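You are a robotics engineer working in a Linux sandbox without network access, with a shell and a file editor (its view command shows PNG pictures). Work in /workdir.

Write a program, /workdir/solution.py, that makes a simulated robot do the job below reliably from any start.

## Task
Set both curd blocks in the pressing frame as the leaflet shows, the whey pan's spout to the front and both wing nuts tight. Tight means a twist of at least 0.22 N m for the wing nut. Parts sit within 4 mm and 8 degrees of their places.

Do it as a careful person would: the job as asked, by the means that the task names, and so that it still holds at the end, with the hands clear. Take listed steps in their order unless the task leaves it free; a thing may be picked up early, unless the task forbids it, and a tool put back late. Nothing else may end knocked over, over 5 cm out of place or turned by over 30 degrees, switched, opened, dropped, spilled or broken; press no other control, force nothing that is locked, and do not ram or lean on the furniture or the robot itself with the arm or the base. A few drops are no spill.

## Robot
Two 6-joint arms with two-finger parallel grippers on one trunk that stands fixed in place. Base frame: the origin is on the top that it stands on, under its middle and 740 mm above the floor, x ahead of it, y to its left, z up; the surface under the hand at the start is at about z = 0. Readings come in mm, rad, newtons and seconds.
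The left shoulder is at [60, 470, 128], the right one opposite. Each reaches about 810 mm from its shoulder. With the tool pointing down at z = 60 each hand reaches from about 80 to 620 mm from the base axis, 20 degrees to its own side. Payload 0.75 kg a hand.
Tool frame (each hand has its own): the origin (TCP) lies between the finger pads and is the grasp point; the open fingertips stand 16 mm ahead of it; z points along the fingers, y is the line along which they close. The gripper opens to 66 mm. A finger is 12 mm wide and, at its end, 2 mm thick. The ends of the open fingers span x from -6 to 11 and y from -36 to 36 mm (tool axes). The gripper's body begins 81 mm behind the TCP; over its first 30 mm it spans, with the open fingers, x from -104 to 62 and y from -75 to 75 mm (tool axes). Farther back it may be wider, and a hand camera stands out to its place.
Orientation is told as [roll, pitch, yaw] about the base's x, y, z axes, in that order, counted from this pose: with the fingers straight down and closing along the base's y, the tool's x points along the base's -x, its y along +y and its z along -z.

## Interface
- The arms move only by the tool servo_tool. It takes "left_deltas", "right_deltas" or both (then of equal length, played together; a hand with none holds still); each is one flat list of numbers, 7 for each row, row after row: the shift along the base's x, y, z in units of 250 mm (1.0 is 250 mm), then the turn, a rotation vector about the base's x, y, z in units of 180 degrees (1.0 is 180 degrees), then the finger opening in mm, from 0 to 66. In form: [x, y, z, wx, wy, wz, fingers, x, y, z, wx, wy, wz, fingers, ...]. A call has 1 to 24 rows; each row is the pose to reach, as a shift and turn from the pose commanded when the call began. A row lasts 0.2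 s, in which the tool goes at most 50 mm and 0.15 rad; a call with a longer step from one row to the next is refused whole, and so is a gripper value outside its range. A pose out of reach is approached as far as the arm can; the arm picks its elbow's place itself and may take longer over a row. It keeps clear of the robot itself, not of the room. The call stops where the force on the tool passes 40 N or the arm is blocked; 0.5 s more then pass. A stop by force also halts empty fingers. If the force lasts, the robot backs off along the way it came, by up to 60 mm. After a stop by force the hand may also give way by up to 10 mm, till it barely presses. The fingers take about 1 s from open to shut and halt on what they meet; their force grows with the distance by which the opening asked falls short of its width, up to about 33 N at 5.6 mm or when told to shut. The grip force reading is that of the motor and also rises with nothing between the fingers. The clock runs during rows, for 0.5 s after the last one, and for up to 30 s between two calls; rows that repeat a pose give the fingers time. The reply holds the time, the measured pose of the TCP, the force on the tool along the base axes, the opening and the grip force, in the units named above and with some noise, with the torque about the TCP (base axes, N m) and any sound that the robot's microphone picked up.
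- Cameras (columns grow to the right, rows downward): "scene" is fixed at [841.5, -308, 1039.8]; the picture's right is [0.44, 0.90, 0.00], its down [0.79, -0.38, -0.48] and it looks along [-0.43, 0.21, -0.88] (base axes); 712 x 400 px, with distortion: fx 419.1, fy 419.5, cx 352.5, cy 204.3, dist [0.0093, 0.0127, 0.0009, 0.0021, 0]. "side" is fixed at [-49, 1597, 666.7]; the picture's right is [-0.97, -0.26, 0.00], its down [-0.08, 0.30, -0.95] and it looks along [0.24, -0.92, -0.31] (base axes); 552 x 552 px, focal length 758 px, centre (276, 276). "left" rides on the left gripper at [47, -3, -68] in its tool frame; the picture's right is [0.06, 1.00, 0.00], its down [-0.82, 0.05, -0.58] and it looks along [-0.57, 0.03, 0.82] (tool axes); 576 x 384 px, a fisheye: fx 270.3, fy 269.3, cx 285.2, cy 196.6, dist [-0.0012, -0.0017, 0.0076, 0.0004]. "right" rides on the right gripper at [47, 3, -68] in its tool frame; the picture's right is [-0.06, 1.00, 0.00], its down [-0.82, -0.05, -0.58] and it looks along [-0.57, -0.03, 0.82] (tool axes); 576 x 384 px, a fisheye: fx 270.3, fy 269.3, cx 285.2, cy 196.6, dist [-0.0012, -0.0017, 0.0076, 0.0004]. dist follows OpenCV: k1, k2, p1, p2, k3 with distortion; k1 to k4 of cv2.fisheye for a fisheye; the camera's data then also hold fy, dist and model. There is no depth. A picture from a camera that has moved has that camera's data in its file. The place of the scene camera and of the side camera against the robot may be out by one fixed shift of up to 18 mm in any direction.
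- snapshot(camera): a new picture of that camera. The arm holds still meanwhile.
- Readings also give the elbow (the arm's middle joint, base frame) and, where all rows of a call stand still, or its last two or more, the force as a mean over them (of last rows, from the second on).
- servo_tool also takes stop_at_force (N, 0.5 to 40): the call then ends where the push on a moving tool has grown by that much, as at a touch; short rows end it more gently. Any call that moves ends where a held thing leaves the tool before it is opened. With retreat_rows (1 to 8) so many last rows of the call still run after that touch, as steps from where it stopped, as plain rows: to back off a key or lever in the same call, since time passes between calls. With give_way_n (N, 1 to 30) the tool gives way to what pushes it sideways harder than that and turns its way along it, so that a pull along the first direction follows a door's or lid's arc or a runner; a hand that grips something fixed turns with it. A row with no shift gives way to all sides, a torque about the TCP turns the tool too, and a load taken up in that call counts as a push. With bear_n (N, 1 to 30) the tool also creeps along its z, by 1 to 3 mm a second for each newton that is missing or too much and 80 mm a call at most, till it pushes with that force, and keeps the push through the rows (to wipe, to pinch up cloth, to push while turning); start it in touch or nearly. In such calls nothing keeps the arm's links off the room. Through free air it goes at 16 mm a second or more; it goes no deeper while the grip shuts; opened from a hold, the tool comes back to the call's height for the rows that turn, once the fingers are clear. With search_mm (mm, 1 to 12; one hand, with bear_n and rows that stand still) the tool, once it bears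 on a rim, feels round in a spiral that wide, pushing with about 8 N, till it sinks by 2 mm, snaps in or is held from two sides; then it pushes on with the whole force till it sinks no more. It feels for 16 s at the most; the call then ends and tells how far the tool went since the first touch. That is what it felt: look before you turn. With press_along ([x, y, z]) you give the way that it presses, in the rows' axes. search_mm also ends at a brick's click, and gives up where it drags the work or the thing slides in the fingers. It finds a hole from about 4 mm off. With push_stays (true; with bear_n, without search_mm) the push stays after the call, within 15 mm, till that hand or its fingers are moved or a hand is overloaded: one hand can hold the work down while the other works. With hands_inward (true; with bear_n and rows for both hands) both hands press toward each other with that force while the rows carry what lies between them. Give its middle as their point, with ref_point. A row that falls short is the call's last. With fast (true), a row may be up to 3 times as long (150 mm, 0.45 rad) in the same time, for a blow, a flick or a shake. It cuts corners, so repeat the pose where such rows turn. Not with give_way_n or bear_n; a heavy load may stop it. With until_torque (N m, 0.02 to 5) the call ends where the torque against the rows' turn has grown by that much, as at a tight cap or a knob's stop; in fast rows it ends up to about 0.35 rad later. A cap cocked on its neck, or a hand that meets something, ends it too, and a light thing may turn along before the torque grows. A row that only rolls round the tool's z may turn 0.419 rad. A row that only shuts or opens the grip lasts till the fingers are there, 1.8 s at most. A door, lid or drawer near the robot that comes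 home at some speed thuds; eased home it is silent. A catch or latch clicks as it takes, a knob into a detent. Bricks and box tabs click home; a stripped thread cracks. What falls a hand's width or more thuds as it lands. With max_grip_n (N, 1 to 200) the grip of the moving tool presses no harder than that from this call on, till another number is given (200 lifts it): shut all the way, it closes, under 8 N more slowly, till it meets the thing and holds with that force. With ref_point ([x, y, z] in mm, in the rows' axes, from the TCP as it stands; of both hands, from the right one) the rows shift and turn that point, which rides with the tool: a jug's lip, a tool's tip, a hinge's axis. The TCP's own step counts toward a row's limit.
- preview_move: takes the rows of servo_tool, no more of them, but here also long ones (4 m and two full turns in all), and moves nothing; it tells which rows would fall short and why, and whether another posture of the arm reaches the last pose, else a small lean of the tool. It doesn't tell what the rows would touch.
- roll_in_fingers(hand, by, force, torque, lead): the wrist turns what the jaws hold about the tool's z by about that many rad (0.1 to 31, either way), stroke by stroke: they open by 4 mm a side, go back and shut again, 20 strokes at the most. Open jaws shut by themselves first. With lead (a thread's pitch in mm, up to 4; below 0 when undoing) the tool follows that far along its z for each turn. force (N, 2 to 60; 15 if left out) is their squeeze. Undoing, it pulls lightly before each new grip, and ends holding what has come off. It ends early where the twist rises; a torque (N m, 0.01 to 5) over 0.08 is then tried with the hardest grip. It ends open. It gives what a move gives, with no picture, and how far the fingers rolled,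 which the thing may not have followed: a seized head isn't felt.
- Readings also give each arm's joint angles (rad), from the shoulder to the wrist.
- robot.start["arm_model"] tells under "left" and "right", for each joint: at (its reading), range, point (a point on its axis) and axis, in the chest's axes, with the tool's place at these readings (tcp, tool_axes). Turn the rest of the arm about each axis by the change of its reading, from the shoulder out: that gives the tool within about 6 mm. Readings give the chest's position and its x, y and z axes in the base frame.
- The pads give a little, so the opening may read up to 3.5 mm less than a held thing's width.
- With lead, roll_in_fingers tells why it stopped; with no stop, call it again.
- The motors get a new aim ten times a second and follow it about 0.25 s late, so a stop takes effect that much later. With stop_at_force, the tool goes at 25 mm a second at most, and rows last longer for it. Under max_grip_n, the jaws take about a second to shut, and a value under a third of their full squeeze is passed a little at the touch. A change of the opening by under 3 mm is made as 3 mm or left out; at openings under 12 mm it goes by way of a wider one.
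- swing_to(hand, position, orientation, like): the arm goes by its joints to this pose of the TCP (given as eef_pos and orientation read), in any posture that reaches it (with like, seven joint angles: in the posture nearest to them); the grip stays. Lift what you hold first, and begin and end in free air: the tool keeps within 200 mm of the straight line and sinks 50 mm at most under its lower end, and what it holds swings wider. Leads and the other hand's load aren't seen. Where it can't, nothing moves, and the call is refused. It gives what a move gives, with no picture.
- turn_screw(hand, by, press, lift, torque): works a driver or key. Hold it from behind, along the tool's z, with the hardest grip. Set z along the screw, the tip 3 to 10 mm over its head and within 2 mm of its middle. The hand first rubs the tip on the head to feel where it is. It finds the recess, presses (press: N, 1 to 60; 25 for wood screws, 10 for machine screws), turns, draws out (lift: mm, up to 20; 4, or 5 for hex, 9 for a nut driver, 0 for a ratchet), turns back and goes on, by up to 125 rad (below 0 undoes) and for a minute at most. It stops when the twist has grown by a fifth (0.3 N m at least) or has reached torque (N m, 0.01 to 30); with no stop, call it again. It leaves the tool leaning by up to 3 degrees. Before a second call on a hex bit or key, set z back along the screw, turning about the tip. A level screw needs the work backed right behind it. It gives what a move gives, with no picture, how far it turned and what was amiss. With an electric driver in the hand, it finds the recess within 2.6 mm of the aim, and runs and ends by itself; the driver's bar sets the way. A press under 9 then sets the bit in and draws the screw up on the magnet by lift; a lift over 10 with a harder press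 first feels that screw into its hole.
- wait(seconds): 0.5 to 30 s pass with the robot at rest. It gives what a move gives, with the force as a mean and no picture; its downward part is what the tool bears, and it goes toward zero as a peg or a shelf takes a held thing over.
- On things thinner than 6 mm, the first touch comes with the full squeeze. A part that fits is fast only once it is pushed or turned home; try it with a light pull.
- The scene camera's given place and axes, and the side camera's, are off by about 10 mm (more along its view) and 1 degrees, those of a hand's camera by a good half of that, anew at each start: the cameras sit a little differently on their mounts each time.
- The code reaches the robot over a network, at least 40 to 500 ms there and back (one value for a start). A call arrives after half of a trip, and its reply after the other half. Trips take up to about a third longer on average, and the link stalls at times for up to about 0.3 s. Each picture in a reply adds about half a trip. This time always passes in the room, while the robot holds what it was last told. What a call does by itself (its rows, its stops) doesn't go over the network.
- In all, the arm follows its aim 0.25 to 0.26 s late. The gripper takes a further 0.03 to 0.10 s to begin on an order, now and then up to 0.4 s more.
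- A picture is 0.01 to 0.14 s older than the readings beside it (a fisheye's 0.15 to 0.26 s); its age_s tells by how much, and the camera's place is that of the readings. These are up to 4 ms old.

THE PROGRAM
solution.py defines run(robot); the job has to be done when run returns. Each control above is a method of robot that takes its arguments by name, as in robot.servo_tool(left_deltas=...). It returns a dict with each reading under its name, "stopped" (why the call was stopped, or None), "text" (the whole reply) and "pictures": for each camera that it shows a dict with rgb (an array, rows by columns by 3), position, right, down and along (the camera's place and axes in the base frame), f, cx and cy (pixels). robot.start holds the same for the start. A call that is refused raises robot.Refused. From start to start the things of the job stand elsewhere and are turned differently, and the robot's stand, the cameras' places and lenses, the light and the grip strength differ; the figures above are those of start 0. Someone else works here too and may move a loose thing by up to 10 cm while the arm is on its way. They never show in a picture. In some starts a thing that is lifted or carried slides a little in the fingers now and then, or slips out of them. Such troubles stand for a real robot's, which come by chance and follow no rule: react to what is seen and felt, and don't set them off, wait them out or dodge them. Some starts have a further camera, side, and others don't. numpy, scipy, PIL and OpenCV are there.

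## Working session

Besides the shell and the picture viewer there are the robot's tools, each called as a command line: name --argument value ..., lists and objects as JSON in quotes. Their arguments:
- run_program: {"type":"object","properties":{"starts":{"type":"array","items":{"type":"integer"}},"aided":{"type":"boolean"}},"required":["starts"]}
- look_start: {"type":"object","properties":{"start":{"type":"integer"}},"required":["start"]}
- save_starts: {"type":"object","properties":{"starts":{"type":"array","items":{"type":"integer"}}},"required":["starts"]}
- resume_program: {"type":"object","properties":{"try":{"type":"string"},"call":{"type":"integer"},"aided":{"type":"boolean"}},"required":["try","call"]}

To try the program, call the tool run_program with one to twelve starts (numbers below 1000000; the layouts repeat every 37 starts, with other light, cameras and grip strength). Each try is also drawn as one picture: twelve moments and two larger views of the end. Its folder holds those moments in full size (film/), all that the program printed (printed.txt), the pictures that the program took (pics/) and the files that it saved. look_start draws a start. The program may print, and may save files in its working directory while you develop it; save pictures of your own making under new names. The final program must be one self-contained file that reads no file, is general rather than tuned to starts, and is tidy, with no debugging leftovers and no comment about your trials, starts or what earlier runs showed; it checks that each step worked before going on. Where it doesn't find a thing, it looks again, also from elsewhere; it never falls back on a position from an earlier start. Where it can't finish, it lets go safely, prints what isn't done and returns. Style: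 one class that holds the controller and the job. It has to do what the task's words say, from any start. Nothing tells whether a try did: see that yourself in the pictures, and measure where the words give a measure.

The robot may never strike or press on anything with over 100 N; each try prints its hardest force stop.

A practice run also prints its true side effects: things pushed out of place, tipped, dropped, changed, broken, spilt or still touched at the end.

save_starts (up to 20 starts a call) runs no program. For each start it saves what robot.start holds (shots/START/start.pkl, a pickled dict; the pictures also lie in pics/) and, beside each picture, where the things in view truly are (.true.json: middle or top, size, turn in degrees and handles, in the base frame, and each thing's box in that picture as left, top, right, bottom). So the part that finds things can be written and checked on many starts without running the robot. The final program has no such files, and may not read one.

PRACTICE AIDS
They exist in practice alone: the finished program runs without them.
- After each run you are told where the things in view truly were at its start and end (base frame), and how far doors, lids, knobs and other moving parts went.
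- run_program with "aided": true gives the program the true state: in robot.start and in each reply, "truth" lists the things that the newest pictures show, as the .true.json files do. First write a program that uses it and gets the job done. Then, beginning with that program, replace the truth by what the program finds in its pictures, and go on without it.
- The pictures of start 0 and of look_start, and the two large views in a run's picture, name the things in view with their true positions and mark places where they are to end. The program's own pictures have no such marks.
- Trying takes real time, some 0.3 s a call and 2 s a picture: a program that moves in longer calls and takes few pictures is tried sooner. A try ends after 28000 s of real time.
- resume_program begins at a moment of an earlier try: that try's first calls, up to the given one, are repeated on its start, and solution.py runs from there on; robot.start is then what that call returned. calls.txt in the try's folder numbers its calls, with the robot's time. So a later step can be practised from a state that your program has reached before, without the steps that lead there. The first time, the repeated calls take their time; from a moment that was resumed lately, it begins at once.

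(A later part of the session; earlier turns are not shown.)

```bash
cd /workdir; cat src/8_job.py src/6_skills.py
```

```text
    # ------------------------------------------------------------ the job

    def look_around(self, arm, outlook):
        self.park(self.other(arm))
        arm.fingers = FULL_OPENING
        if self.go(arm, self.outlook(arm, *outlook), hold=2):
            if not arm.calibrated:
                arm.calibrated = self.calibrate_fingers(self.take_picture(arm))
            self.discover(self.look(arm))

    def search(self, things):
        """Looks for those of the things that are missing: near where they were, then all round,
        where they may also have been knocked over."""
        views = [(arm, outlook) for outlooks in (MORE_OUTLOOKS, OUTLOOKS) for arm in self.arms
                 for outlook in outlooks]
        for thing in things:
            if thing.trust == 0:
                views.sort(key=lambda view: np.linalg.norm(
                    carry(self.outlook(view[0], *view[1]), np.array([-90, 0, 270]))
                    - self.pose_of(thing)[:3, 3]))
        for number, (arm, outlook) in enumerate(views[:2] + views):
            for thing in things:
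                if thing.trust == 0 and number == 2:
                    self.suspect_fall(thing)
            if any(thing.trust < 1 for thing in things):
                self.look_around(arm, outlook)
        missing = [thing.kind for thing in things if thing.trust < 1 and thing is not self.leaflet]
        if missing:
            raise Stuck('not found: ' + ', '.join(missing))

    def survey(self):
        """Calibrates the hands and finds all things, first with one hand, then with the other."""
        left, right = self.arms
        for arm in self.arms:
            posture = solve_joints(arm.side, self.outlook(arm, *OUTLOOKS[0]))
            self.travel(arm, ([posture], PACES[1]), hold=2)
            arm.calibrated = self.calibrate_fingers(self.take_picture(arm))
        self.doubt[right.offset.start, right.offset.start] = 0
        for outlook in OUTLOOKS:
            self.look_around(right, outlook)
        self.loosen_waist(right)
        for outlook in OUTLOOKS[::-1]:
            self.look_around(left, outlook)
        self.search(self.things)
        frame = self.frame
        frame.base = frame.base @ turn(Z_AXIS, np.pi * round(heading(frame.base) / np.pi))

    def move(self, plan):
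        """Takes the thing to the plan's seat; True if it rests there."""
        arm, thing, seat = plan.arm, plan.thing, plan.seat
        try:
            if plan.way is not None:
                return self.drag(plan)
            if not self.take(plan):
                return (bool(thing.parent and seat.on)
                        and self.rests_in(arm, thing, seat, self.pose_of(thing)))
            for _ in range(3 if seat.threaded else 1):
                if seat.threaded:
                    tool = self.seat_pose(seat) @ inverse(self.local_pose(thing))
                    plan.end = solve_joints(arm.side, tool)[5] + STROKE_END
                if self.put(plan) and (not seat.threaded or self.catch_thread(plan)):
                    return self.release(arm, seat)
            self.put_aside(arm)
        except Slipped:
            if self.off_seat(thing, seat)[0] < seat.play + 3:
                return self.release(arm, seat)
            self.lose(thing)
            self.unload(arm, FULL_OPENING)
            self.lift(arm, APPROACH)
            self.discover(self.look(arm))
        return False

    def check_stacks(self):
        """Ends the job if an installed part has not shown in its seat in many pictures on end."""
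        for thing in self.installed:
            if thing.kind in TOPPLING and thing.misses > 7:
                self.installed = [done for done in self.installed if done is not thing]
                raise Stuck(f'a {thing.kind} has been knocked out of its seat')

    def next_move(self, things, seat):
        """Finds the things and plans a move toward the seat. Where there is none, they are sought
        anew, as they may have rolled on or been moved."""
        for _ in range(3):
            self.search(things)
            wanted = [thing for thing in things if thing.parent] or things
            plan = self.plan(wanted, seat) or self.plan_clearing(wanted, seat)
            if plan:
                return plan
            for thing in wanted:
                thing.trust *= thing.parent is not None
        raise Stuck(f'the {things[0].kind} cannot be reached')

    def install(self, kind, on, place):
        """Gets a part of this kind into its seat, a place in the axes of the thing it rests on."""
        handling = HANDLING[kind]
        seat = Record(on=on, place=place, rims=handling.rims, drop=handling.drop,
                      play=handling.play, threaded=kind == 'nut')
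        loose = [thing for thing in self.things
                 if thing.kind == kind and not any(thing is done for done in self.installed)]
        for _ in range(20):
            self.check_stacks()
            plan = self.next_move(loose, seat)
            thing = plan.thing
            thing.arm = plan.arm
            if not self.move(plan):
                thing.failures.append(plan)
                if len(thing.failures) > 1:
                    self.suspect_fall(thing)
            elif plan.seat is seat:
                self.installed.append(thing)
                return thing
            else:
                thing.failures = []
        raise Stuck(f'the {kind} does not go into its seat')

    def assemble(self):
        """The leaflet's steps, in its order. The first nut is gone over again at the end, as the
        second may have drawn the bar down."""
        pan = self.install('pan', self.frame, shift(z=20))
        guide = self.install('guide', pan, shift(z=4))
        moulds = [self.install('mould', guide, shift(y=y)) for y in (RING_Y, -RING_Y)]
        for mould in moulds:
            self.install('curd', mould, shift(z=4))
        followers = [self.install('follower', mould, shift(z=50)) for mould in moulds]
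        springs = [self.install('spring', follower, shift(z=12)) for follower in followers]
        for spring in springs:
            self.install('pad', spring, shift(z=32))
        self.install('bar', self.frame, shift(z=SHOULDER_Z))
        for side in SIDES:
            self.tighten(self.install('nut', self.frame, shift(0, side * STUD_Y, STUD_TOP - 3)))
        self.tighten(self.installed[-2])

    def stand_back(self, arm):
        """Puts down what the hand still holds, at worst on what is under it, and parks the arm."""
        if arm.load:
            with contextlib.suppress(Stuck, Slipped):
                self.put_aside(arm)
        if arm.load:
            with contextlib.suppress(Slipped):
                drop = shift(z=-self.pose_of(arm.load)[2, 3])
                self.glide(arm, drop @ self.pose_of(arm), 4, stop_at_force=15)
            self.unload(arm, FULL_OPENING)
        self.park(arm)

    def run(self):
        try:
            self.survey()
            self.assemble()
        except (Stuck, self.robot.Refused) as trouble:
            left = [thing.kind for thing in self.things[2:]
                    if not any(thing is done for done in self.installed)]
            print(f'Not done, as {trouble}. Not in place: {", ".join(left) or "nothing"}. '
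                  f'Wing nuts not tight: {2 - sum(thing.tight for thing in self.things)}.')
        for arm in self.arms:
            with contextlib.suppress(self.robot.Refused):
                self.stand_back(arm)

    # ------------------------------------------------------------ taking and putting

    def go(self, arm, tool, **options):
        """Moves to a pose by a free way; False if there is none."""
        legs = self.route(arm, nearest_posture(arm.side, tool))
        return bool(legs) and not self.travel(arm, *zip(legs, PACES), **options)

    def park(self, arm):
        rest = self.outlook(arm, 0, 200, 0, tilt=0)
        if np.linalg.norm(difference(rest, self.pose_of(arm))[:3]) > 40:
            self.go(arm, rest)

    def approach(self, arm, goal, check, opening=None):
        """Moves to the pose that goal() gives, with a halt for check() before the way down,
        on which the fingers take up the opening."""
        planned = nearest_posture(arm.side, goal())
        legs = self.route(arm, planned, opening)
        if not legs or self.travel(arm, *zip(legs[:2], PACES), hold=2) or not check():
            return False
        arm.fingers = opening or arm.fingers
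        down = np.reshape(legs[2], (-1, 6)) + nearest_posture(arm.side, goal()) - planned
        return not self.travel(arm, (down, PACES[2]), hold=2)

    def lift(self, arm, height):
        posture = nearest_posture(arm.side, shift(z=height) @ self.pose_of(arm))
        self.glide(arm, chain(arm.side, posture)[6], 8, hold=2)

    def settle(self, arm, goal, sideways, upright, tries, eye=None, **options):
        """Brings the tool to the pose that goal() gives, with a look from eye's camera before
        each correction. Tells whether it has come within these bounds."""
        for attempt in range(tries + 1):
            if eye:
                self.look(eye, arm.load)
            error = difference(goal(), self.pose_of(arm))
            spin, reach = error[3:], np.zeros((1, 3))
            if arm.load:
                reach = (carry(self.pose_of(arm.load), SOLES[arm.load.kind])
                         - self.pose_of(arm)[:3, 3])
            miss = error[:3] + np.cross(spin, reach)
            if (np.hypot(miss[:, 0], miss[:, 1]).max() < sideways
                    and np.abs(miss[:, 2]).max() < upright and np.linalg.norm(spin) < 0.03):
                return True
            if attempt == tries or self.glide(arm, goal(), 6, hold=2, **options):
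                return False

    def draw_clear(self, arm):
        """Slides the gripped thing out from under whatever it would catch on as it rises."""
        tool, around, load = self.pose_of(arm), self.surroundings(arm.load), self.load_points(arm)

        def merit(way):
            gap = 8
            for step in [shift(*way / 2)] + [shift(*way, up) for up in range(5, 41, 5)]:
                posture = solve_joints(arm.side, step @ tool)
                gap = self.room(arm.side, posture, arm.opening, around, gap, load, floor=-50)
            return gap - 0.05 * np.linalg.norm(way)

        if merit(np.zeros(2)) < 2:
            ways = [length * np.array([np.cos(angle), np.sin(angle)])
                    for length in (10, 20, 30) for angle in np.arange(12) * np.pi / 6]
            way = max([np.zeros(2), *ways], key=merit)
            self.glide(arm, shift(*way) @ tool, 4, hold=2, touching=True)

    def grasp(self, plan):
        """Shuts the fingers on the thing; False if it is not as planned or the grip misses it."""
        arm, thing, grip = plan.arm, plan.thing, plan.grip
        self.park(self.other(arm))
        thing.base = thing.base @ turn(Z_AXIS, plan.start)
        expected = self.pose_of(thing)
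        # A hand that leans far sees the thing against the room, where less of its outline shows.
        least = 0.55 if (expected @ grip.tool @ arm.mount)[2, 2] < -0.3 else 0.25

        def goal(height=APPROACH):
            return shift(z=height) @ self.pose_of(thing) @ grip.tool

        def as_planned(near=False):
            self.drift(thing, 2, 0.04)
            shot = self.look(arm)
            outline = shot.seen.get(id(thing))
            if self.support(shot, thing) >= least:
                thing.trust = max(thing.trust, 1)
            elif near or outline and outline.share > 0.5:
                thing.trust = 0
            self.discover(shot)
            moved = difference(self.pose_of(thing), expected)
            room = self.room(arm.side, solve_joints(arm.side, goal(0)), grip.opening,
                             self.surroundings(thing), 1)
            return (thing.trust > 0 and room > -1 and np.linalg.norm(moved[:3]) < 14
                    and np.linalg.norm(moved[3:]) < 0.25)

        if not (self.approach(arm, goal, as_planned, grip.opening) and as_planned(near=True)):
            return False
        self.settle(arm, goal, 2, 6, 2)
        if not self.glide(arm, goal(1), 8, hold=2):
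            self.settle(arm, lambda: goal(0), 1.2, 1.5, 3)
            self.set_fingers(arm, 0, max_grip_n=HANDLING[thing.kind].force)
        if not max(grip.width - 5 - grip.give, 0.5 * grip.width) < arm.opening < grip.width + 3:
            self.set_fingers(arm, grip.opening)
            self.lift(arm, APPROACH)
            return False
        plan.origin = Record(on=thing.parent, place=self.local_pose(thing), play=8)
        self.hand_over(thing, arm)
        arm.load, arm.grip, arm.least_width, thing.fallen = thing, grip, 0.5 * arm.opening, False
        self.burden(arm, HANDLING[thing.kind].sag)
        self.loosen(thing, self.sway(thing))
        return True

    def drag(self, plan):
        """Slides the thing along the table by the plan's way; True if it has got there."""
        if not self.grasp(plan):
            return False
        self.glide(plan.arm, shift(*plan.way) @ self.pose_of(plan.arm), 6, hold=2, touching=True)
        return self.release(plan.arm, plan.seat)

    def take(self, plan):
        """Picks the thing up; False if that fails. If it slides in the fingers it is put back."""
        if not self.grasp(plan):
            return False
        arm, thing, grip, origin = plan.arm, plan.thing, plan.grip, plan.origin
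        if origin.on is None:
            self.draw_clear(arm)
        self.lift(arm, APPROACH)
        self.look(arm, thing)
        pads = carry(inverse(self.local_pose(thing)), PAD_MIDDLE) - carry(grip.tool, PAD_MIDDLE)
        if np.linalg.norm(pads) > 7:
            self.lift(arm, min(self.seat_pose(origin)[2, 3] - self.pose_of(thing)[2, 3], 0))
            self.release(arm, origin)
        return bool(arm.load)

    @staticmethod
    def burden(arm, sag):
        """Allows for a load that makes the shoulder sag by so much more, or less."""
        arm.leads[1:3] += sag * np.array([(-1, 0.4), (-0.4, 0.1)])
        arm.lead_doubt[1:3] += np.eye(2) * (0.25 * sag) ** 2

    def unload(self, arm, opening):
        """Opens the fingers. If they spread against something, they rise off it first."""
        thing, arm.load = arm.load, None
        thing.shape = SHAPES[thing.kind]
        self.burden(arm, -HANDLING[thing.kind].sag)
        self.set_fingers(arm, opening)
        if arm.opening < opening - 6:
            self.set_fingers(arm, max(arm.opening - 4, 0))
            self.lift(arm, 10)
            self.set_fingers(arm, opening)

    def off_seat(self, thing, seat):
        """How far the thing is from its seat: sideways, and upward at its highest end."""
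        frame = inverse(self.seat_pose(seat)) @ self.pose_of(thing)
        return np.hypot(frame[0, 3], frame[1, 3]), carry(frame, SOLES[thing.kind])[:, 2].max()

    def way_home(self, seat):
        """The shift that would bring a seat on a loose part to its true place in the frame."""
        frame = self.pose_of(self.frame)
        x, y, _ = carry(inverse(frame), self.seat_pose(seat)[:3, 3])
        return frame[:3, :2] @ (-x, -wrapped(y, RING_Y))

    def target(self, seat, share):
        """The seat, shifted by up to a share of its play toward its true place in the frame."""
        if seat.on is None or seat.on is self.frame:
            return self.seat_pose(seat)
        way = self.way_home(seat)
        way = unit(way) * min(np.linalg.norm(way), share * seat.play)
        return shift(*way) @ self.seat_pose(seat)

    def viewpoints(self, arm, bar):
        """Poses of the tool from which its camera sees both ends of the held bar, best first."""
        bodies, number = self.bodies(arm), [id(thing) for thing in self.known()].index(id(bar))
        frame, views = self.pose_of(bar), []
        marks = carry(frame, np.array([(0, y, 18) for y in (-124, -100, -70, 70, 100, 124)]))
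        bounds = carry(frame, np.array(list(itertools.product((-18, 18), (-144, 144), (-20, 18)))))
        for angle, distance, height, tilt in itertools.product(
                np.radians(np.arange(0, 360, 12)), (170, 200, 230, 260), (40, 80), (-0.1, 0.15)):
            tool = (shift(*frame[:3, 3]) @ turn(Z_AXIS, angle) @ shift(-distance, 0, height)
                    @ turn(Y_AXIS, -tilt) @ DOWNWARD)
            cost = self.strain(arm, tool) + 2.5 * np.sin(angle) ** 4 + distance / 100
            camera = tool @ arm.mount
            eye = camera[:3, 3]
            if cost < np.inf and np.all(np.abs(unit(bounds - eye) @ camera[:3, :2]) < (0.72, 0.58)):
                fingers = [(FINGERS[side], tool @ shift(y=side * FULL_OPENING / 2))
                           for side in SIDES]
                hidden = (np.sum(cast(eye, unit(marks - eye), bodies)[1] != number)
                          + np.sum(cast(eye, unit(bounds - eye), fingers)[1] >= 0))
                views.append((cost + 0.5 * hidden, tool))
        return [tool for _, tool in sorted(views, key=lambda view: view[0])]

    def post_witness(self, holder):
        """Sets the other hand to watch the bar, which hides the studs from the camera of the
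        hand that holds it. Gives the arm that is to look."""
        arm, bar = self.other(holder), holder.load
        arm.fingers, around = FULL_OPENING, obstacles(self.bodies(arm))
        for tool in self.viewpoints(arm, bar):
            room = self.room(arm.side, solve_joints(arm.side, tool), FULL_OPENING, around, 30)
            if room >= 30 and self.go(arm, tool, hold=2):
                self.loosen(bar, np.r_[8 * self.local_pose(bar)[:3, 1], 0, 0, 0][:, None])
                return arm
        return holder

    def holding_pose(self, plan, height, share=0.25):
        """The pose of the tool that holds the thing so high over the place that it is offered to.
        A nut may lean a little for the arm to reach it."""
        seat, grip = plan.seat, inverse(self.local_pose(plan.thing))
        frame = (shift(*seat.play * plan.aside, height) @ self.target(seat, share)
                 @ turn(Z_AXIS, plan.end))
        return (reachable(plan.arm.side, frame, grip) if seat.threaded else frame) @ grip

    def in_reach(self, plan):
        tool = self.holding_pose(plan, plan.seat.rims[0])
        return within_range(solve_joints(plan.arm.side, tool) - self.joint_errors(plan.arm))

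    def centre_mould(self, plan):
        """The fall of a curd may shift its mould. The follower, held in the mould's mouth,
        pushes it back to its place."""
        arm, seat = plan.arm, plan.seat
        for _ in range(3):
            way = self.way_home(seat)
            if np.linalg.norm(way) < OFF_CENTRE:
                break
            home = shift(*way) @ self.holding_pose(plan, seat.drop + 4, 0)
            for tool in (shift(*unit(way) * seat.play) @ home, home):
                self.glide(arm, tool, 3, hold=2, touching=True)
            self.drift(seat.on, 1.5, 0)
            self.look(arm, plan.thing)

    def sinks_home(self, plan):
        """Lowers the held thing the rest of its way; False if something holds it up. With a curd
        the fingertips stay above the mould's mouth, in which they could not open."""
        seat = plan.seat

        def goal():
            tool = self.holding_pose(plan, seat.drop, 0.6)
            if plan.thing.kind == 'curd' and seat.on:
                tips = carry(tool, finger_points(0))[:, 2].min() - self.seat_pose(seat)[2, 3]
                tool = shift(z=max(seat.rims[0] + 4.5 - tips, 0)) @ tool
            return tool

        if plan.thing.kind == 'follower' and seat.on:
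            self.centre_mould(plan)
        if seat.drop < seat.rims[-1] - 6:
            self.settle(plan.arm, goal, 1.2, 1.5, 3, touching=True)
        return self.pose_of(plan.arm)[2, 3] - goal()[2, 3] < 5

    def jiggle(self, arm, tool):
        """Moves the tool to a pose, and to and fro across it in one direction after another."""
        spots = [shift(JIGGLE * np.cos(angle), JIGGLE * np.sin(angle)) @ tool
                 for angle in np.arange(7) * 6 * np.pi / 7]
        legs = [([solve_joints(arm.side, spot)], 2.5) for spot in (tool, *spots, tool)]
        self.travel(arm, *legs, hold=2, touching=True)

    def pass_rim(self, plan, rim, eye):
        """Lines the held thing up over a rim and lowers it, in one place after another; True
        once it is past the rim, and after the last rim all the way down."""
        arm, thing, seat = plan.arm, plan.thing, plan.seat
        for aside in plan.aside + OFFERS:
            plan.aside = aside
            if not self.in_reach(plan):
                break
            self.glide(arm, self.holding_pose(plan, rim + 4.5), 6, hold=2,
                       touching=rim < seat.rims[0])
            self.settle(arm, lambda: self.holding_pose(plan, rim + 4), 0.45 * seat.play + 0.1,
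                        2.5, 6, eye, touching=rim < seat.rims[0])
            for _ in range(2):
                if thing.kind == 'bar' and seat.on:
                    self.jiggle(arm, self.holding_pose(plan, rim - 3))
                self.glide(arm, self.holding_pose(plan, max(rim - 6, seat.drop)), 4, hold=2,
                           touching=True)
                self.look(eye, thing)
                if self.off_seat(thing, seat)[1] < max(rim - 2.5, seat.drop + 2.8, seat.play):
                    if rim > seat.rims[-1] or self.sinks_home(plan):
                        return True
                    self.look(eye, thing)
        return False

    def put(self, plan):
        """Carries the held thing to its seat and lowers it into it; False if it does not go in."""
        arm, thing, seat = plan.arm, plan.thing, plan.seat

        def still_fits():
            self.loosen(thing, 0.5 * self.sway(thing))
            self.look(arm, thing)
            return self.in_reach(plan)

        plan.aside = np.zeros(2)
        if not self.approach(arm, lambda: self.holding_pose(plan, seat.rims[0] + 15), still_fits):
            return False
        eye = self.post_witness(arm) if thing.kind == 'bar' and seat.on else arm
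        self.look(eye, thing)
        return all(self.pass_rim(plan, rim, eye) for rim in seat.rims)

    @staticmethod
    def suspect_fall(thing):
        thing.fallen = thing.upset = thing.kind in TOPPLING

    def lose(self, thing):
        """Notes that the thing is no longer where it was believed to be, and may have toppled."""
        x, y, _ = carry(self.pose_of(thing), thing.shape.middle)
        self.admit(thing, shift(x, y), None, (1, 1, 0.1, 0, 0, 0))
        self.suspect_fall(thing)
        thing.trust = 0

    def rests_in(self, arm, thing, seat, left):
        """Looks whether the thing has dropped into the seat from the pose where it was left."""
        parent = seat.on and self.frame
        view = inverse(self.pose_of(parent))
        left, place = view @ left, view @ self.seat_pose(seat)
        yaw = wrapped(heading(left), thing.shape.period) if thing.shape.period else 0
        hidden = thing.kind == 'curd' and seat.on

        def suppose(frame):
            self.admit(thing, frame, parent, (0, 0, 0.4, 0.003, 0.003, 0))
            self.drift(thing, 1.5, 0.02)

        suppose(place if hidden else shift(*left[:2, 3], place[2, 3]) @ turn(Z_AXIS, yaw))
        thing.trust, thing.misses = 2, 0
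        if hidden and self.shows_curd(self.take_picture(arm), self.seat_pose(seat)):
            return True
        if hidden:
            suppose(left)
        shot = self.look(arm, thing, left)
        sideways, upward = self.off_seat(thing, seat)
        if (self.support(shot, thing, 0.45) > (0.25 if seat.on else 0.7)
                and sideways < seat.play + 2.5 and upward < 4 and not hidden):
            return True
        thing.trust = 2 * bool(seat.on and self.support(shot, thing) > 0.6)
        return False

    def release(self, arm, seat):
        """Lets go over the seat, draws back and looks; True if the thing rests in the seat."""
        thing = arm.load
        self.unload(arm, arm.grip.opening)
        left = self.pose_of(thing)
        if thing.kind == 'curd' and seat.on:
            self.drift(seat.on, 1.5, 0)
        for height in (APPROACH + 10, 35):
            self.lift(arm, height)
            if self.rests_in(arm, thing, seat, left):
                return True
        if not thing.trust:
            self.lose(thing)
            self.discover(self.look(arm))
        return False

    def put_aside(self, arm):
        """Puts the held thing down on a free place on the table, letting it go a little above
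        that if the fingertips are in the way."""
        self.park(self.other(arm))
        thing = arm.load
        grip = Record(tool=inverse(self.local_pose(thing)), opening=arm.grip.opening)
        around = self.surroundings(thing)
        rest = -max(lean(grip.tool @ DOWNWARD) - 1, 0) * (thing.kind in TOPPLING)
        for drop, seat in itertools.product(
                (0, 3, 8), itertools.islice(self.free_seats(thing, rest), 20)):
            seat.rims, seat.drop = [drop], drop
            end = self.stance(arm, thing, seat.place, grip, (drop, drop + 15), around, 5)[1]
            if end is not None and self.put(Record(thing=thing, arm=arm, seat=seat, end=end)):
                self.release(arm, seat)
                return
        raise Stuck(f'there is no place to put the {thing.kind} down')
```

```bash
cd /workdir; cat src/5_plan.py src/4_motion.py
```

```text
    # ------------------------------------------------------------ planning

    @staticmethod
    def room(side, posture, opening, around, enough, load=None, floor=0.0, factor=1.0):
        """How far the arm, and the points of its load, stay from the obstacles, the floor and the
        zone round its own foot. The distance from the floor counts so many times."""
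        links = chain(side, posture)
        fingers = carry(links[6], finger_points(opening))
        palm = carry(links[6], PALM_SKIN)
        groups = [(fingers if load is None else np.vstack([fingers, carry(links[6], load)]), 0),
                  (palm, 6), (carry(links[3], FOREARM_SKIN), 20)]
        enough = min(enough, solid_distance(NO_GO[side], np.vstack([fingers, palm])).min())
        for points, allowance in groups:
            enough = min(enough, factor * (points[:, 2].min() - floor - allowance))
            enough = clearance(points, around, enough + allowance) - allowance
        return enough

    def load_points(self, arm):
        return arm.load and carry(self.local_pose(arm.load), SKINS[arm.load.kind])

    def route(self, arm, goal, last_opening=None):
        """A free way to a posture: out of the tight spot, across above the loose things, and in.
        Gives these three legs. The fingers may have another opening on the last."""
        around, load = obstacles(self.bodies(arm, arm.load)), self.load_points(arm)
        first_opening = max(arm.opening, arm.fingers)

        def room(posture, enough, floor=TALLEST_PART, opening=first_opening):
            return self.room(arm.side, posture, opening, around, enough, load, floor)

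        def free(first, last, margin):
            part, sweep = 0.0, np.abs(last - first) @ (700, 700, 500, 250, 250, 130) + 1
            while part < 1:
                gap = room(first + (last - first) * part, margin + 50)
                if gap < margin:
                    return False
                part += (gap - margin + min(margin, 14)) / sweep
            return True

        def exits(posture, opening, margin):
            tool = chain(arm.side, posture)[6]
            need = min(0.7 * room(posture, 12, 0, opening) - 0.5, 7)
            inward = unit((SHOULDERS[arm.side] - tool[:3, 3]) * (1, 1, 0))

            def climb(steps, start, length):
                for up in range(0, 301, 15):
                    steps = steps + [nearest_posture(arm.side, shift(z=up) @ start)] * (up > 0)
                    if up and room(steps[-1], 8, 0, opening) < need:
                        return
                    if room(steps[-1], margin) >= margin:
                        yield length + up, steps
                    if length or up not in (0, 15, 60):
                        continue
                    for way in (inward, -X_AXIS, X_AXIS):
                        row = [nearest_posture(arm.side, shift(*way * step + Z_AXIS * up) @ tool)
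                               for step in range(20, 121, 20)]
                        if all(room(step, 8, 0, opening) >= max(need, 6) for step in row):
                            aside = climb(steps + row, chain(arm.side, row[-1])[6], up + 150)
                            yield from itertools.islice(aside, 0, 9, 4)

            return climb([posture], tool, 0)

        for margin in (22, 12, 6):
            ends = [sorted(exits(*end, margin), key=lambda way: way[0]) for end in (
                (self.posture(arm), first_opening), (goal, last_opening or first_opening))]
            pairs = sorted(itertools.product(*(ways[:1] + ways[2::2] for ways in ends)),
                           key=lambda pair: pair[0][0] + pair[1][0])
            for (_, out), (_, back) in pairs:
                if free(out[-1], back[-1], margin):
                    return out[1:], back[-1:], back[-2::-1]
        return None

    def strain(self, arm, tool):
        """How awkward a pose of the tool is for the arm; infinite if it cannot be had."""
        joints = solve_joints(arm.side, tool) - self.joint_errors(arm)
        if not within_range(joints, 0.08):
            return np.inf
        return (2 * max(0.95 - joints[2], 0) + 3 * max(0.7 - joints[2], 0)
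                + 2 * max(0.7 - joints[4], 0) + 0.3 * abs(joints[3]) + 0.04 * joints[5] ** 2)

    def stance(self, arm, thing, frame, grip, heights, around, limit):
        """The best turn of the thing, among those that look alike, for the hand to work at these
        heights over its pose. Gives its cost and that turn, or None if it exceeds the limit."""
        options = []
        for angle in np.arange(0, 2 * np.pi - 0.01, thing.shape.period or np.pi / 12):
            tool = frame @ turn(Z_AXIS, angle) @ grip.tool
            slant = abs(tool[2, 1]) * on_its_side(frame)
            if tool[2, 2] < 0 and slant < 0.75:
                cost = self.strain(arm, shift(z=heights[-1]) @ tool) + 2.5 * slant
                options.append((cost, angle, tool))
        best = limit, None
        for cost, angle, tool in sorted(options, key=lambda option: option[0]):
            if cost >= best[0]:
                break
            gap = 14
            for height in heights:
                posture = solve_joints(arm.side, shift(z=height) @ tool)
                gap = self.room(arm.side, posture, grip.opening, around, gap, factor=4)
                if gap < 1.5 or cost + 0.012 * (14 - gap) ** 2 >= best[0]:
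                    break
            else:
                best = cost + 0.012 * (14 - gap) ** 2, angle
        return best

    def surroundings(self, thing):
        return obstacles([(other.shape, self.pose_of(other)) for other in self.known()
                          if other is not thing] + [(FIXTURES, np.eye(4))])

    @staticmethod
    def grip_cost(thing, grip, arm):
        """Arms and grips that have failed with this thing before cost more."""
        failed = [plan.grip is grip for plan in thing.failures if plan.arm is arm]
        return grip.cost + min(0.2 * len(failed), 0.8) + 0.4 * sum(failed)

    def plan_move(self, thing, source, seat, limit=5.0):
        """The cheapest arm and grip that take the thing from a pose to a seat, or None."""
        best, around, hover = None, self.surroundings(thing), seat.rims[0] + 15
        grips = (RIGHTING_GRIPS if toppled(source) else GRIPS)[thing.kind]
        for grip, arm in itertools.product(grips, self.arms):
            base, target = self.grip_cost(thing, grip, arm), self.seat_pose(seat)
            if seat.threaded:
                target = shift(z=-hover) @ reachable(arm.side, shift(z=hover) @ target, grip.tool)
                base += LEAN_COST * lean(target) if grip.axial else np.inf
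            cost, start = self.stance(arm, thing, source, grip, (0, 15, APPROACH), around,
                                      limit - base)
            if start is not None:
                more, end = self.stance(arm, thing, target, grip, (seat.drop, hover), around,
                                        limit - base - cost)
                if end is not None:
                    limit = base + cost + more
                    best = Record(thing=thing, arm=arm, grip=grip, start=start, end=end,
                                  seat=seat, cost=limit, way=None)
        return best

    def seat_pose(self, seat):
        return self.pose_of(seat.on) @ seat.place

    def free_seats(self, thing, rest=0.0):
        """Places on the table, well apart, where the thing could be put down, its top leaning
        away from the robot by the angle rest; the roomiest and handiest first."""
        around, places, seats = self.surroundings(thing), [], []
        yaws = (-0.8, 0.8) if rest else np.arange(0, thing.shape.period or 0.1, np.pi / 4)
        for x, y, yaw in itertools.product(range(110, 480, 30), range(-330, 331, 30), yaws):
            place = shift(x, y) @ turn(Z_AXIS, yaw) @ resting(thing.kind, rest)
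            gap = clearance(carry(place, SKINS[thing.kind]), around, 55)
            if gap > 22:
                places.append((0.01 * np.hypot(x - 210, 0.7 * y) - 0.03 * gap, place))
        for _, place in sorted(places, key=lambda entry: entry[0]):
            if all(np.linalg.norm(difference(place, seat.place) * (1, 1, 1, 0, 0, 80)) > 55
                   for seat in seats):
                seats.append(Record(on=None, place=place, rims=[0], drop=0, play=8, threaded=False))
                yield seats[-1]

    def plan_relay(self, thing, seat, limit, rest=0.0):
        """A move to a free place from which the thing can be taken on to its seat, or None."""
        best, kind = None, thing.kind
        for number, stop in enumerate(self.free_seats(thing, rest)):
            if rest:
                seat = Record(**vars(stop))
                seat.place = stop.place @ inverse(resting(kind, rest)) @ resting(kind, raised(rest))
            onward = Record(cost=0) if rest > 0 else self.plan_move(thing, stop.place, seat, limit)
            first = onward and self.plan_move(thing, self.pose_of(thing), stop, limit - onward.cost)
            if first:
                best, limit = first, first.cost + onward.cost
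            if number > (5 if best else 25):
                break
        return best

    def plan_drag(self, bar, seat):
        """A move that slides the bar, held near one end, to where its middle can be taken."""
        source, around, plans = self.pose_of(bar), self.surroundings(bar), []
        for grip, arm in itertools.product(DRAGGING_GRIPS, self.arms):
            cost, start = self.stance(arm, bar, source, grip, (0, 15, APPROACH), around, 5)
            if start is not None:
                plans.append(Record(thing=bar, arm=arm, grip=grip, start=start,
                                    cost=cost + self.grip_cost(bar, grip, arm)))

        def slides_freely(plan):
            first = source @ turn(Z_AXIS, plan.start) @ plan.grip.tool
            tools = steps_between(first, shift(*plan.way) @ first, 20, 1)
            load = carry(inverse(plan.grip.tool), SKINS['bar'])
            return all(self.strain(plan.arm, tool) < 3 and self.room(
                plan.arm.side, solve_joints(plan.arm.side, tool), plan.grip.opening, around, 4,
                load, floor=-50) >= 4 for tool in tools + [shift(z=APPROACH) @ tools[-1]])

        for length, angle in itertools.product((25, 50, 100, 150, 200), np.arange(8) * np.pi / 4):
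            way = source[:3, :3] @ (length * np.cos(angle), length * np.sin(angle), 0)
            stop = Record(on=None, place=shift(*way) @ source, play=8)
            if plans and self.plan_move(bar, stop.place, seat, 3.0):
                for plan in sorted(plans, key=lambda plan: plan.cost):
                    plan.way, plan.seat = way, stop
                    if slides_freely(plan):
                        return plan
        return None

    def lying_about(self):
        return [thing for thing in self.known()
                if thing.kind in HANDLING and thing.parent is None and thing.trust > 0]

    def is_blocked(self, seat, kind):
        """Whether a loose thing of another kind stands where a part of this kind is to go."""
        points = carry(self.seat_pose(seat), SKINS[kind])
        return any(clearance(points, obstacles([(other.shape, self.pose_of(other))]), 3) < 3
                   for other in self.lying_about() if other.kind != kind)

    def plan(self, things, seat):
        """The next move toward having one of the things on the seat, or None. A toppled thing
        is stood up on the table, a quarter turn at a time, or first laid top toward the robot."""
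        if self.is_blocked(seat, things[0].kind):
            return None
        upright = [thing for thing in things if not toppled(self.pose_of(thing))]
        plans = [self.plan_move(thing, self.pose_of(thing), seat) for thing in upright]
        best = min(filter(None, plans), key=lambda plan: plan.cost, default=None)
        if best and best.cost < RELAY_COST + 0.6:
            return best
        for thing in upright:
            relay = self.plan_relay(thing, seat, best.cost - RELAY_COST if best else 8.0)
            if relay:
                return relay
        for thing in things:
            angle = lean(self.pose_of(thing))
            if thing.kind in TOPPLING and toppled(self.pose_of(thing)):
                best = (best or self.plan_relay(thing, seat, 6.0, raised(angle))
                        or self.plan_relay(thing, seat, 8.0, -angle))
            elif thing.kind == 'bar':
                best = best or self.plan_drag(thing, seat)
        return best

    def plan_clearing(self, things, seat):
        """A move that takes away the loose thing that crowds the things or the seat most."""
        def gap(other, frame):
            poses = [self.pose_of(thing) for thing in things if thing is not other]
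            busy = obstacles([(things[0].shape, at) for at in poses + [self.seat_pose(seat)]])
            return clearance(carry(frame, SKINS[other.kind]), busy, 100)

        near = [other for other in self.lying_about() if gap(other, self.pose_of(other)) < 80]
        for other in sorted(near, key=lambda other: gap(other, self.pose_of(other))):
            for stop in itertools.islice(self.free_seats(other), 30):
                plan = gap(other, stop.place) > 90 and self.plan_move(
                    other, self.pose_of(other), stop)
                if plan:
                    return plan
        return None
    # ------------------------------------------------------------ motion

    def command(self, arm, aims, opening, **options):
        """Sends poses of the tool, one a row, and keeps track of what the motors are aimed at.
        Gives the reason if the move was stopped."""
        arm.fingers = opening
        for first in range(0, len(aims), 24):
            rows = [np.r_[difference(aim, arm.aim) / ROW_UNITS, opening]
                    for aim in aims[first:first + 24]]
            reply = self.robot.servo_tool(
                **{arm.side + '_deltas': np.concatenate(rows).tolist()}, **options)
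            self.take_readings(reply)
            arm.aim = aims[first + len(rows) - 1]
            if 'now the measured' in reply['text']:
                arm.aim = arm.reading
            stopped = reply['stopped'] or 'out of reach' in reply['text'] and 'out of reach'
            arm.adrift = arm.adrift or bool(stopped)
            if arm.load and opening == 0 and (arm.opening < arm.least_width
                                              or 'left the tool' in reply['text']):
                raise Slipped
            if stopped:
                return stopped
        return None

    def relax(self, arm):
        """Aims the motors where their joints rest without pulling against their friction.
        After a stop their aim is not known, and only a move to a given pose settles it."""
        joints = solve_joints(arm.side, arm.reading)
        joints += (joint_loads(arm.side, joints) * arm.leads)[:, 0]
        joints = np.clip(joints, *JOINT_RANGE.T)
        aim = chain(arm.side, joints)[6]
        if not arm.adrift:
            self.command(arm, [aim], arm.fingers)
            return
        angles = Rotation.from_matrix((aim @ DOWNWARD)[:3, :3]).as_euler('xyz')
        try:
            self.take_readings(self.robot.swing_to(
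                hand=arm.side, position=aim[:3, 3].tolist(), orientation=angles.tolist(),
                like=np.insert(joints * JOINT_SIGNS[arm.side], 2, 0).tolist()))
            arm.aim, arm.adrift = aim, False
        except self.robot.Refused:
            pass

    def follow(self, arm, postures, hold=1, touching=False, **options):
        """Plays true postures, one a row, with each motor's aim leading by its joint's friction."""
        if arm.adrift:
            self.relax(arm)
        targets = [posture - self.joint_errors(arm) for posture in postures]
        targets = [solve_joints(arm.side, arm.reading)] + targets + targets[-1:] * hold
        lead, aims = solve_joints(arm.side, arm.aim) - targets[0], [arm.aim]
        for before, after in zip(targets, targets[1:]):
            sag, friction = (joint_loads(arm.side, after) * arm.leads).T
            lead = np.clip(lead + 20 * (after - before), sag - friction, sag + friction)
            for target in [before] * (len(aims) == 1) + [after]:
                aims += steps_between(aims[-1], chain(arm.side, target + lead)[6], 48, 0.145)
        stopped = self.command(arm, aims[1:], arm.fingers, **options)
        if not stopped and not touching:
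            way = (lead - sag) / friction
            self.learn_leads(arm, np.where(np.abs(way) > 0.9, np.sign(way), 0))
        return stopped

    @staticmethod
    def learn_leads(arm, ways):
        """Corrects the sag and friction of the joints that were last turning, by their ways.
        A lead far beyond them shows that the motors are not aimed as believed."""
        reached = solve_joints(arm.side, arm.reading)
        leads, factors = solve_joints(arm.side, arm.aim) - reached, joint_loads(arm.side, reached)
        sag, friction = (factors * arm.leads).T
        arm.adrift = np.any(np.abs(leads - sag) > friction + 0.018)
        for joint in np.nonzero(ways)[0]:
            row = factors[joint] * (1, ways[joint])
            doubt = arm.lead_doubt[joint] + np.diag(0.1 * LEAD_DOUBT[joint]) ** 2
            spread = row @ doubt @ row + LEAD_SCATTER[joint] ** 2
            bound = 3 * np.sqrt(spread)
            surprise = np.clip(leads[joint] - row @ arm.leads[joint], -bound, bound)
            arm.leads[joint] += doubt @ row * surprise / spread
            arm.leads[joint, 1] = max(arm.leads[joint, 1], 0.3 * LEADS[joint, 1])
            arm.lead_doubt[joint] = doubt - np.outer(doubt @ row, doubt @ row) / spread

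    @staticmethod
    def paced(side, postures, pace):
        """Postures a row apart along a path, starting and ending gently; pace is in mm a row."""
        postures = np.vstack([np.linspace(a, b, int(np.abs(b - a).max() / 0.1) + 1, False)
                              for a, b in zip(postures, postures[1:])] + [postures[-1]])
        tools = [chain(side, posture)[-1] for posture in postures]
        steps = np.array([difference(b, a) for a, b in zip(tools, tools[1:])])
        rows = np.maximum(np.linalg.norm(steps[:, :3], axis=1) / pace,
                          np.linalg.norm(steps[:, 3:], axis=1) / 0.11)
        rows = np.r_[0, np.cumsum(rows + 1e-6)]
        count = int(rows[-1]) + (3 if rows[-1] > 1 else 1)
        speeds = np.minimum(np.minimum(np.arange(count) + 1, count - np.arange(count)), 3)
        marks = np.cumsum(speeds) / speeds.sum() * rows[-1]
        return np.array([np.interp(marks, rows, angles) for angles in postures.T]).T

    def travel(self, arm, *legs, **options):
        """Moves along legs of (postures, pace), slowing down between them."""
        rows = [self.posture(arm)]
        for postures, pace in legs:
            if len(postures):
                rows += list(self.paced(arm.side, [rows[-1], *postures], pace))
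        return self.follow(arm, rows[1:], **options) if rows[1:] else None

    def glide(self, arm, goal, pace=12, **options):
        """Moves the tool to a pose along a straight line."""
        tools = steps_between(self.pose_of(arm), goal, 15, 0.08)
        return self.travel(arm, ([solve_joints(arm.side, tool) for tool in tools], pace), **options)

    def roll(self, arm, angle, opening, step=0.39, **options):
        """Sets the fingers, then turns the last joint alone to this angle, by step a row."""
        change = angle - solve_joints(arm.side, arm.aim)[5]
        count = int(abs(change) / step) + 1
        aims = [arm.aim @ turn(Z_AXIS, change * k / count) for k in range(count + 1)]
        size = min(int(3.1 / step), 24)
        for first in range(0, count + 1, size):
            if self.command(arm, aims[first:first + size], opening, **options):
                return True
        return False

    def set_fingers(self, arm, opening, **options):
        return self.command(arm, [arm.aim] * 2, opening, **options)

    @staticmethod
    def outlook(arm, azimuth, radius, roll, tilt=-0.2):
        """A pose of the tool over the table, with the azimuth counted toward the other arm."""
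        inward = 1 if arm.side == 'right' else -1
        return (shift(*SHOULDERS[arm.side][:2]) @ turn(Z_AXIS, inward * azimuth)
                @ shift(radius, 0, 290) @ turn(Z_AXIS, inward * roll) @ turn(Y_AXIS, -tilt)
                @ DOWNWARD)
```

```bash
cd /workdir; awk '$2>330 && $2<520' runs/054_start114/calls.txt | tr '\n' ';'
```

```text
179 331.0 s servo_tool;180 336.4 s servo_tool;181 336.5 s snapshot;182 339.0 s servo_tool;183 339.1 s snapshot;184 341.7 s servo_tool;185 343.2 s servo_tool;186 344.6 s servo_tool;187 347.8 s servo_tool;188 350.2 s servo_tool;189 350.3 s snapshot;190 356.1 s servo_tool;191 361.6 s servo_tool;192 364.8 s servo_tool;193 364.9 s snapshot;194 368.4 s servo_tool;195 368.5 s snapshot;196 371.1 s servo_tool;197 371.2 s snapshot;198 373.0 s servo_tool;199 373.1 s snapshot;200 375.0 s servo_tool;201 375.1 s snapshot;202 377.5 s servo_tool;203 377.7 s snapshot;204 380.7 s servo_tool;205 382.1 s servo_tool;206 383.6 s servo_tool;207 384.8 s servo_tool;208 387.6 s servo_tool;209 387.8 s snapshot;210 387.9 s snapshot;211 391.0 s servo_tool;212 391.1 s snapshot;213 391.3 s snapshot;214 391.8 s snapshot;215 397.6 s servo_tool;216 401.3 s servo_tool;217 404.9 s servo_tool;218 405.0 s snapshot;219 407.9 s servo_tool;220 408.1 s snapshot;221 416.0 s servo_tool;222 421.6 s servo_tool;223 423.4 s servo_tool;224 423.5 s snapshot;225 427.4 s servo_tool;226 427.5 s snapshot;227 433.5 s servo_tool;228 437.9 s servo_tool;229 438.0 s snapshot;230 441.1 s servo_tool;231 441.2 s snapshot;232 444.2 s servo_tool;233 444.3 s snapshot;234 447.3 s servo_tool;235 447.4 s snapshot;236 451.8 s servo_tool;237 455.4 s servo_tool;238 455.6 s snapshot;239 488.8 s servo_tool;240 494.4 s servo_tool;241 497.1 s servo_tool;242 497.2 s snapshot;243 500.9 s servo_tool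;244 501.0 s snapshot;245 503.6 s servo_tool;246 505.9 s servo_tool;247 508.3 s servo_tool;248 508.4 s snapshot;249 514.2 s servo_tool;250 516.6 s servo_tool;251 516.7 s snapshot;
```

```bash
cd /workdir; ls runs/054_start114/pics/*.png | sed 's/.*\///' | tr '\n' ' ' | cut -c1-3000
```

```text
000_left.png 000_right.png 000_scene.png 000_side.png 003_left.png 007_right.png 010_right.png 013_right.png 015_right.png 018_right.png 020_right.png 024_left.png 027_left.png 029_left.png 032_left.png 034_left.png 037_left.png 039_left.png 044_left.png 048_left.png 051_left.png 053_left.png 055_left.png 058_left.png 063_left.png 067_left.png 069_left.png 074_left.png 077_left.png 079_left.png 082_left.png 084_left.png 089_left.png 094_right.png 096_right.png 101_right.png 105_right.png 107_right.png 109_right.png 112_right.png 114_right.png 116_right.png 118_right.png 120_right.png 125_right.png 128_right.png 130_right.png 136_right.png 140_right.png 142_right.png 144_right.png 146_right.png 149_right.png 151_right.png 153_right.png 155_right.png 157_right.png 162_right.png 165_right.png 168_right.png 173_right.png 176_right.png 178_right.png 180_right.png 182_right.png 186_right.png 190_left.png 193_left.png 197_left.png 199_left.png 202_left.png 204_left.png 206_left.png 210_left.png 214_right.png 216_right.png 223_right.png 227_right.png 229_right.png 232_right.png 234_right.png 236_right.png 238_right.png 244_right.png 245_right.png 248_right.png 249_right.png 250_right.png 254_left.png 256_left.png 261_right.png 263_right.png 266_right.png 269_right.png 271_right.png 273_right.png 276_left.png 281_right.png 283_right.png 287_right.png 291_right.png 293_right.png 295_right.png 297_right.png 300_right.png 303_right.png 305_right.png 307_right.png 309_right.png 312_left.png 314_left.png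 319_right.png 321_right.png 324_right.png 326_right.png 328_right.png 330_right.png 333_right.png 335_right.png 338_left.png 340_left.png 345_right.png 347_right.png 350_right.png 352_right.png 354_right.png 356_right.png 358_right.png 361_right.png 364_left.png 366_left.png 371_right.png 373_right.png 376_right.png 378_right.png 380_right.png 382_right.png 384_right.png 386_right.png 389_left.png 392_left.png 396_right.png 398_right.png 402_right.png 404_right.png 406_right.png 408_right.png 410_right.png 412_right.png 415_left.png 417_left.png 422_right.png 424_right.png 427_right.png 429_right.png 431_right.png 433_right.png 435_right.png 437_right.png 440_left.png 443_left.png 447_right.png 449_right.png 451_right.png 453_right.png 455_right.png 457_right.png 460_right.png 463_left.png 466_right.png 469_right.png 471_right.png 473_right.png 475_right.png 479_left.png 482_right.png 484_right.png 486_right.png 488_right.png 490_right.png 493_left.png 497_right.png 499_right.png 501_right.png 503_right.png 505_right.png 508_left.png 510_left.png 514_right.png 516_right.png 519_right.png 522_right.png 524_right.png 526_right.png 529_left.png 532_right.png 535_right.png 537_right.png 539_right.png 541_right.png 544_left.png 549_right.png 551_right.png 553_right.png 555_right.png 557_right.png 560_left.png 562_left.png 566_right.png 569_right.png 571_right.png 573_right.png 575_right.png 577_right.png 579_right.png 582_left.png 584_left.png 588_right.png 590_rig
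```

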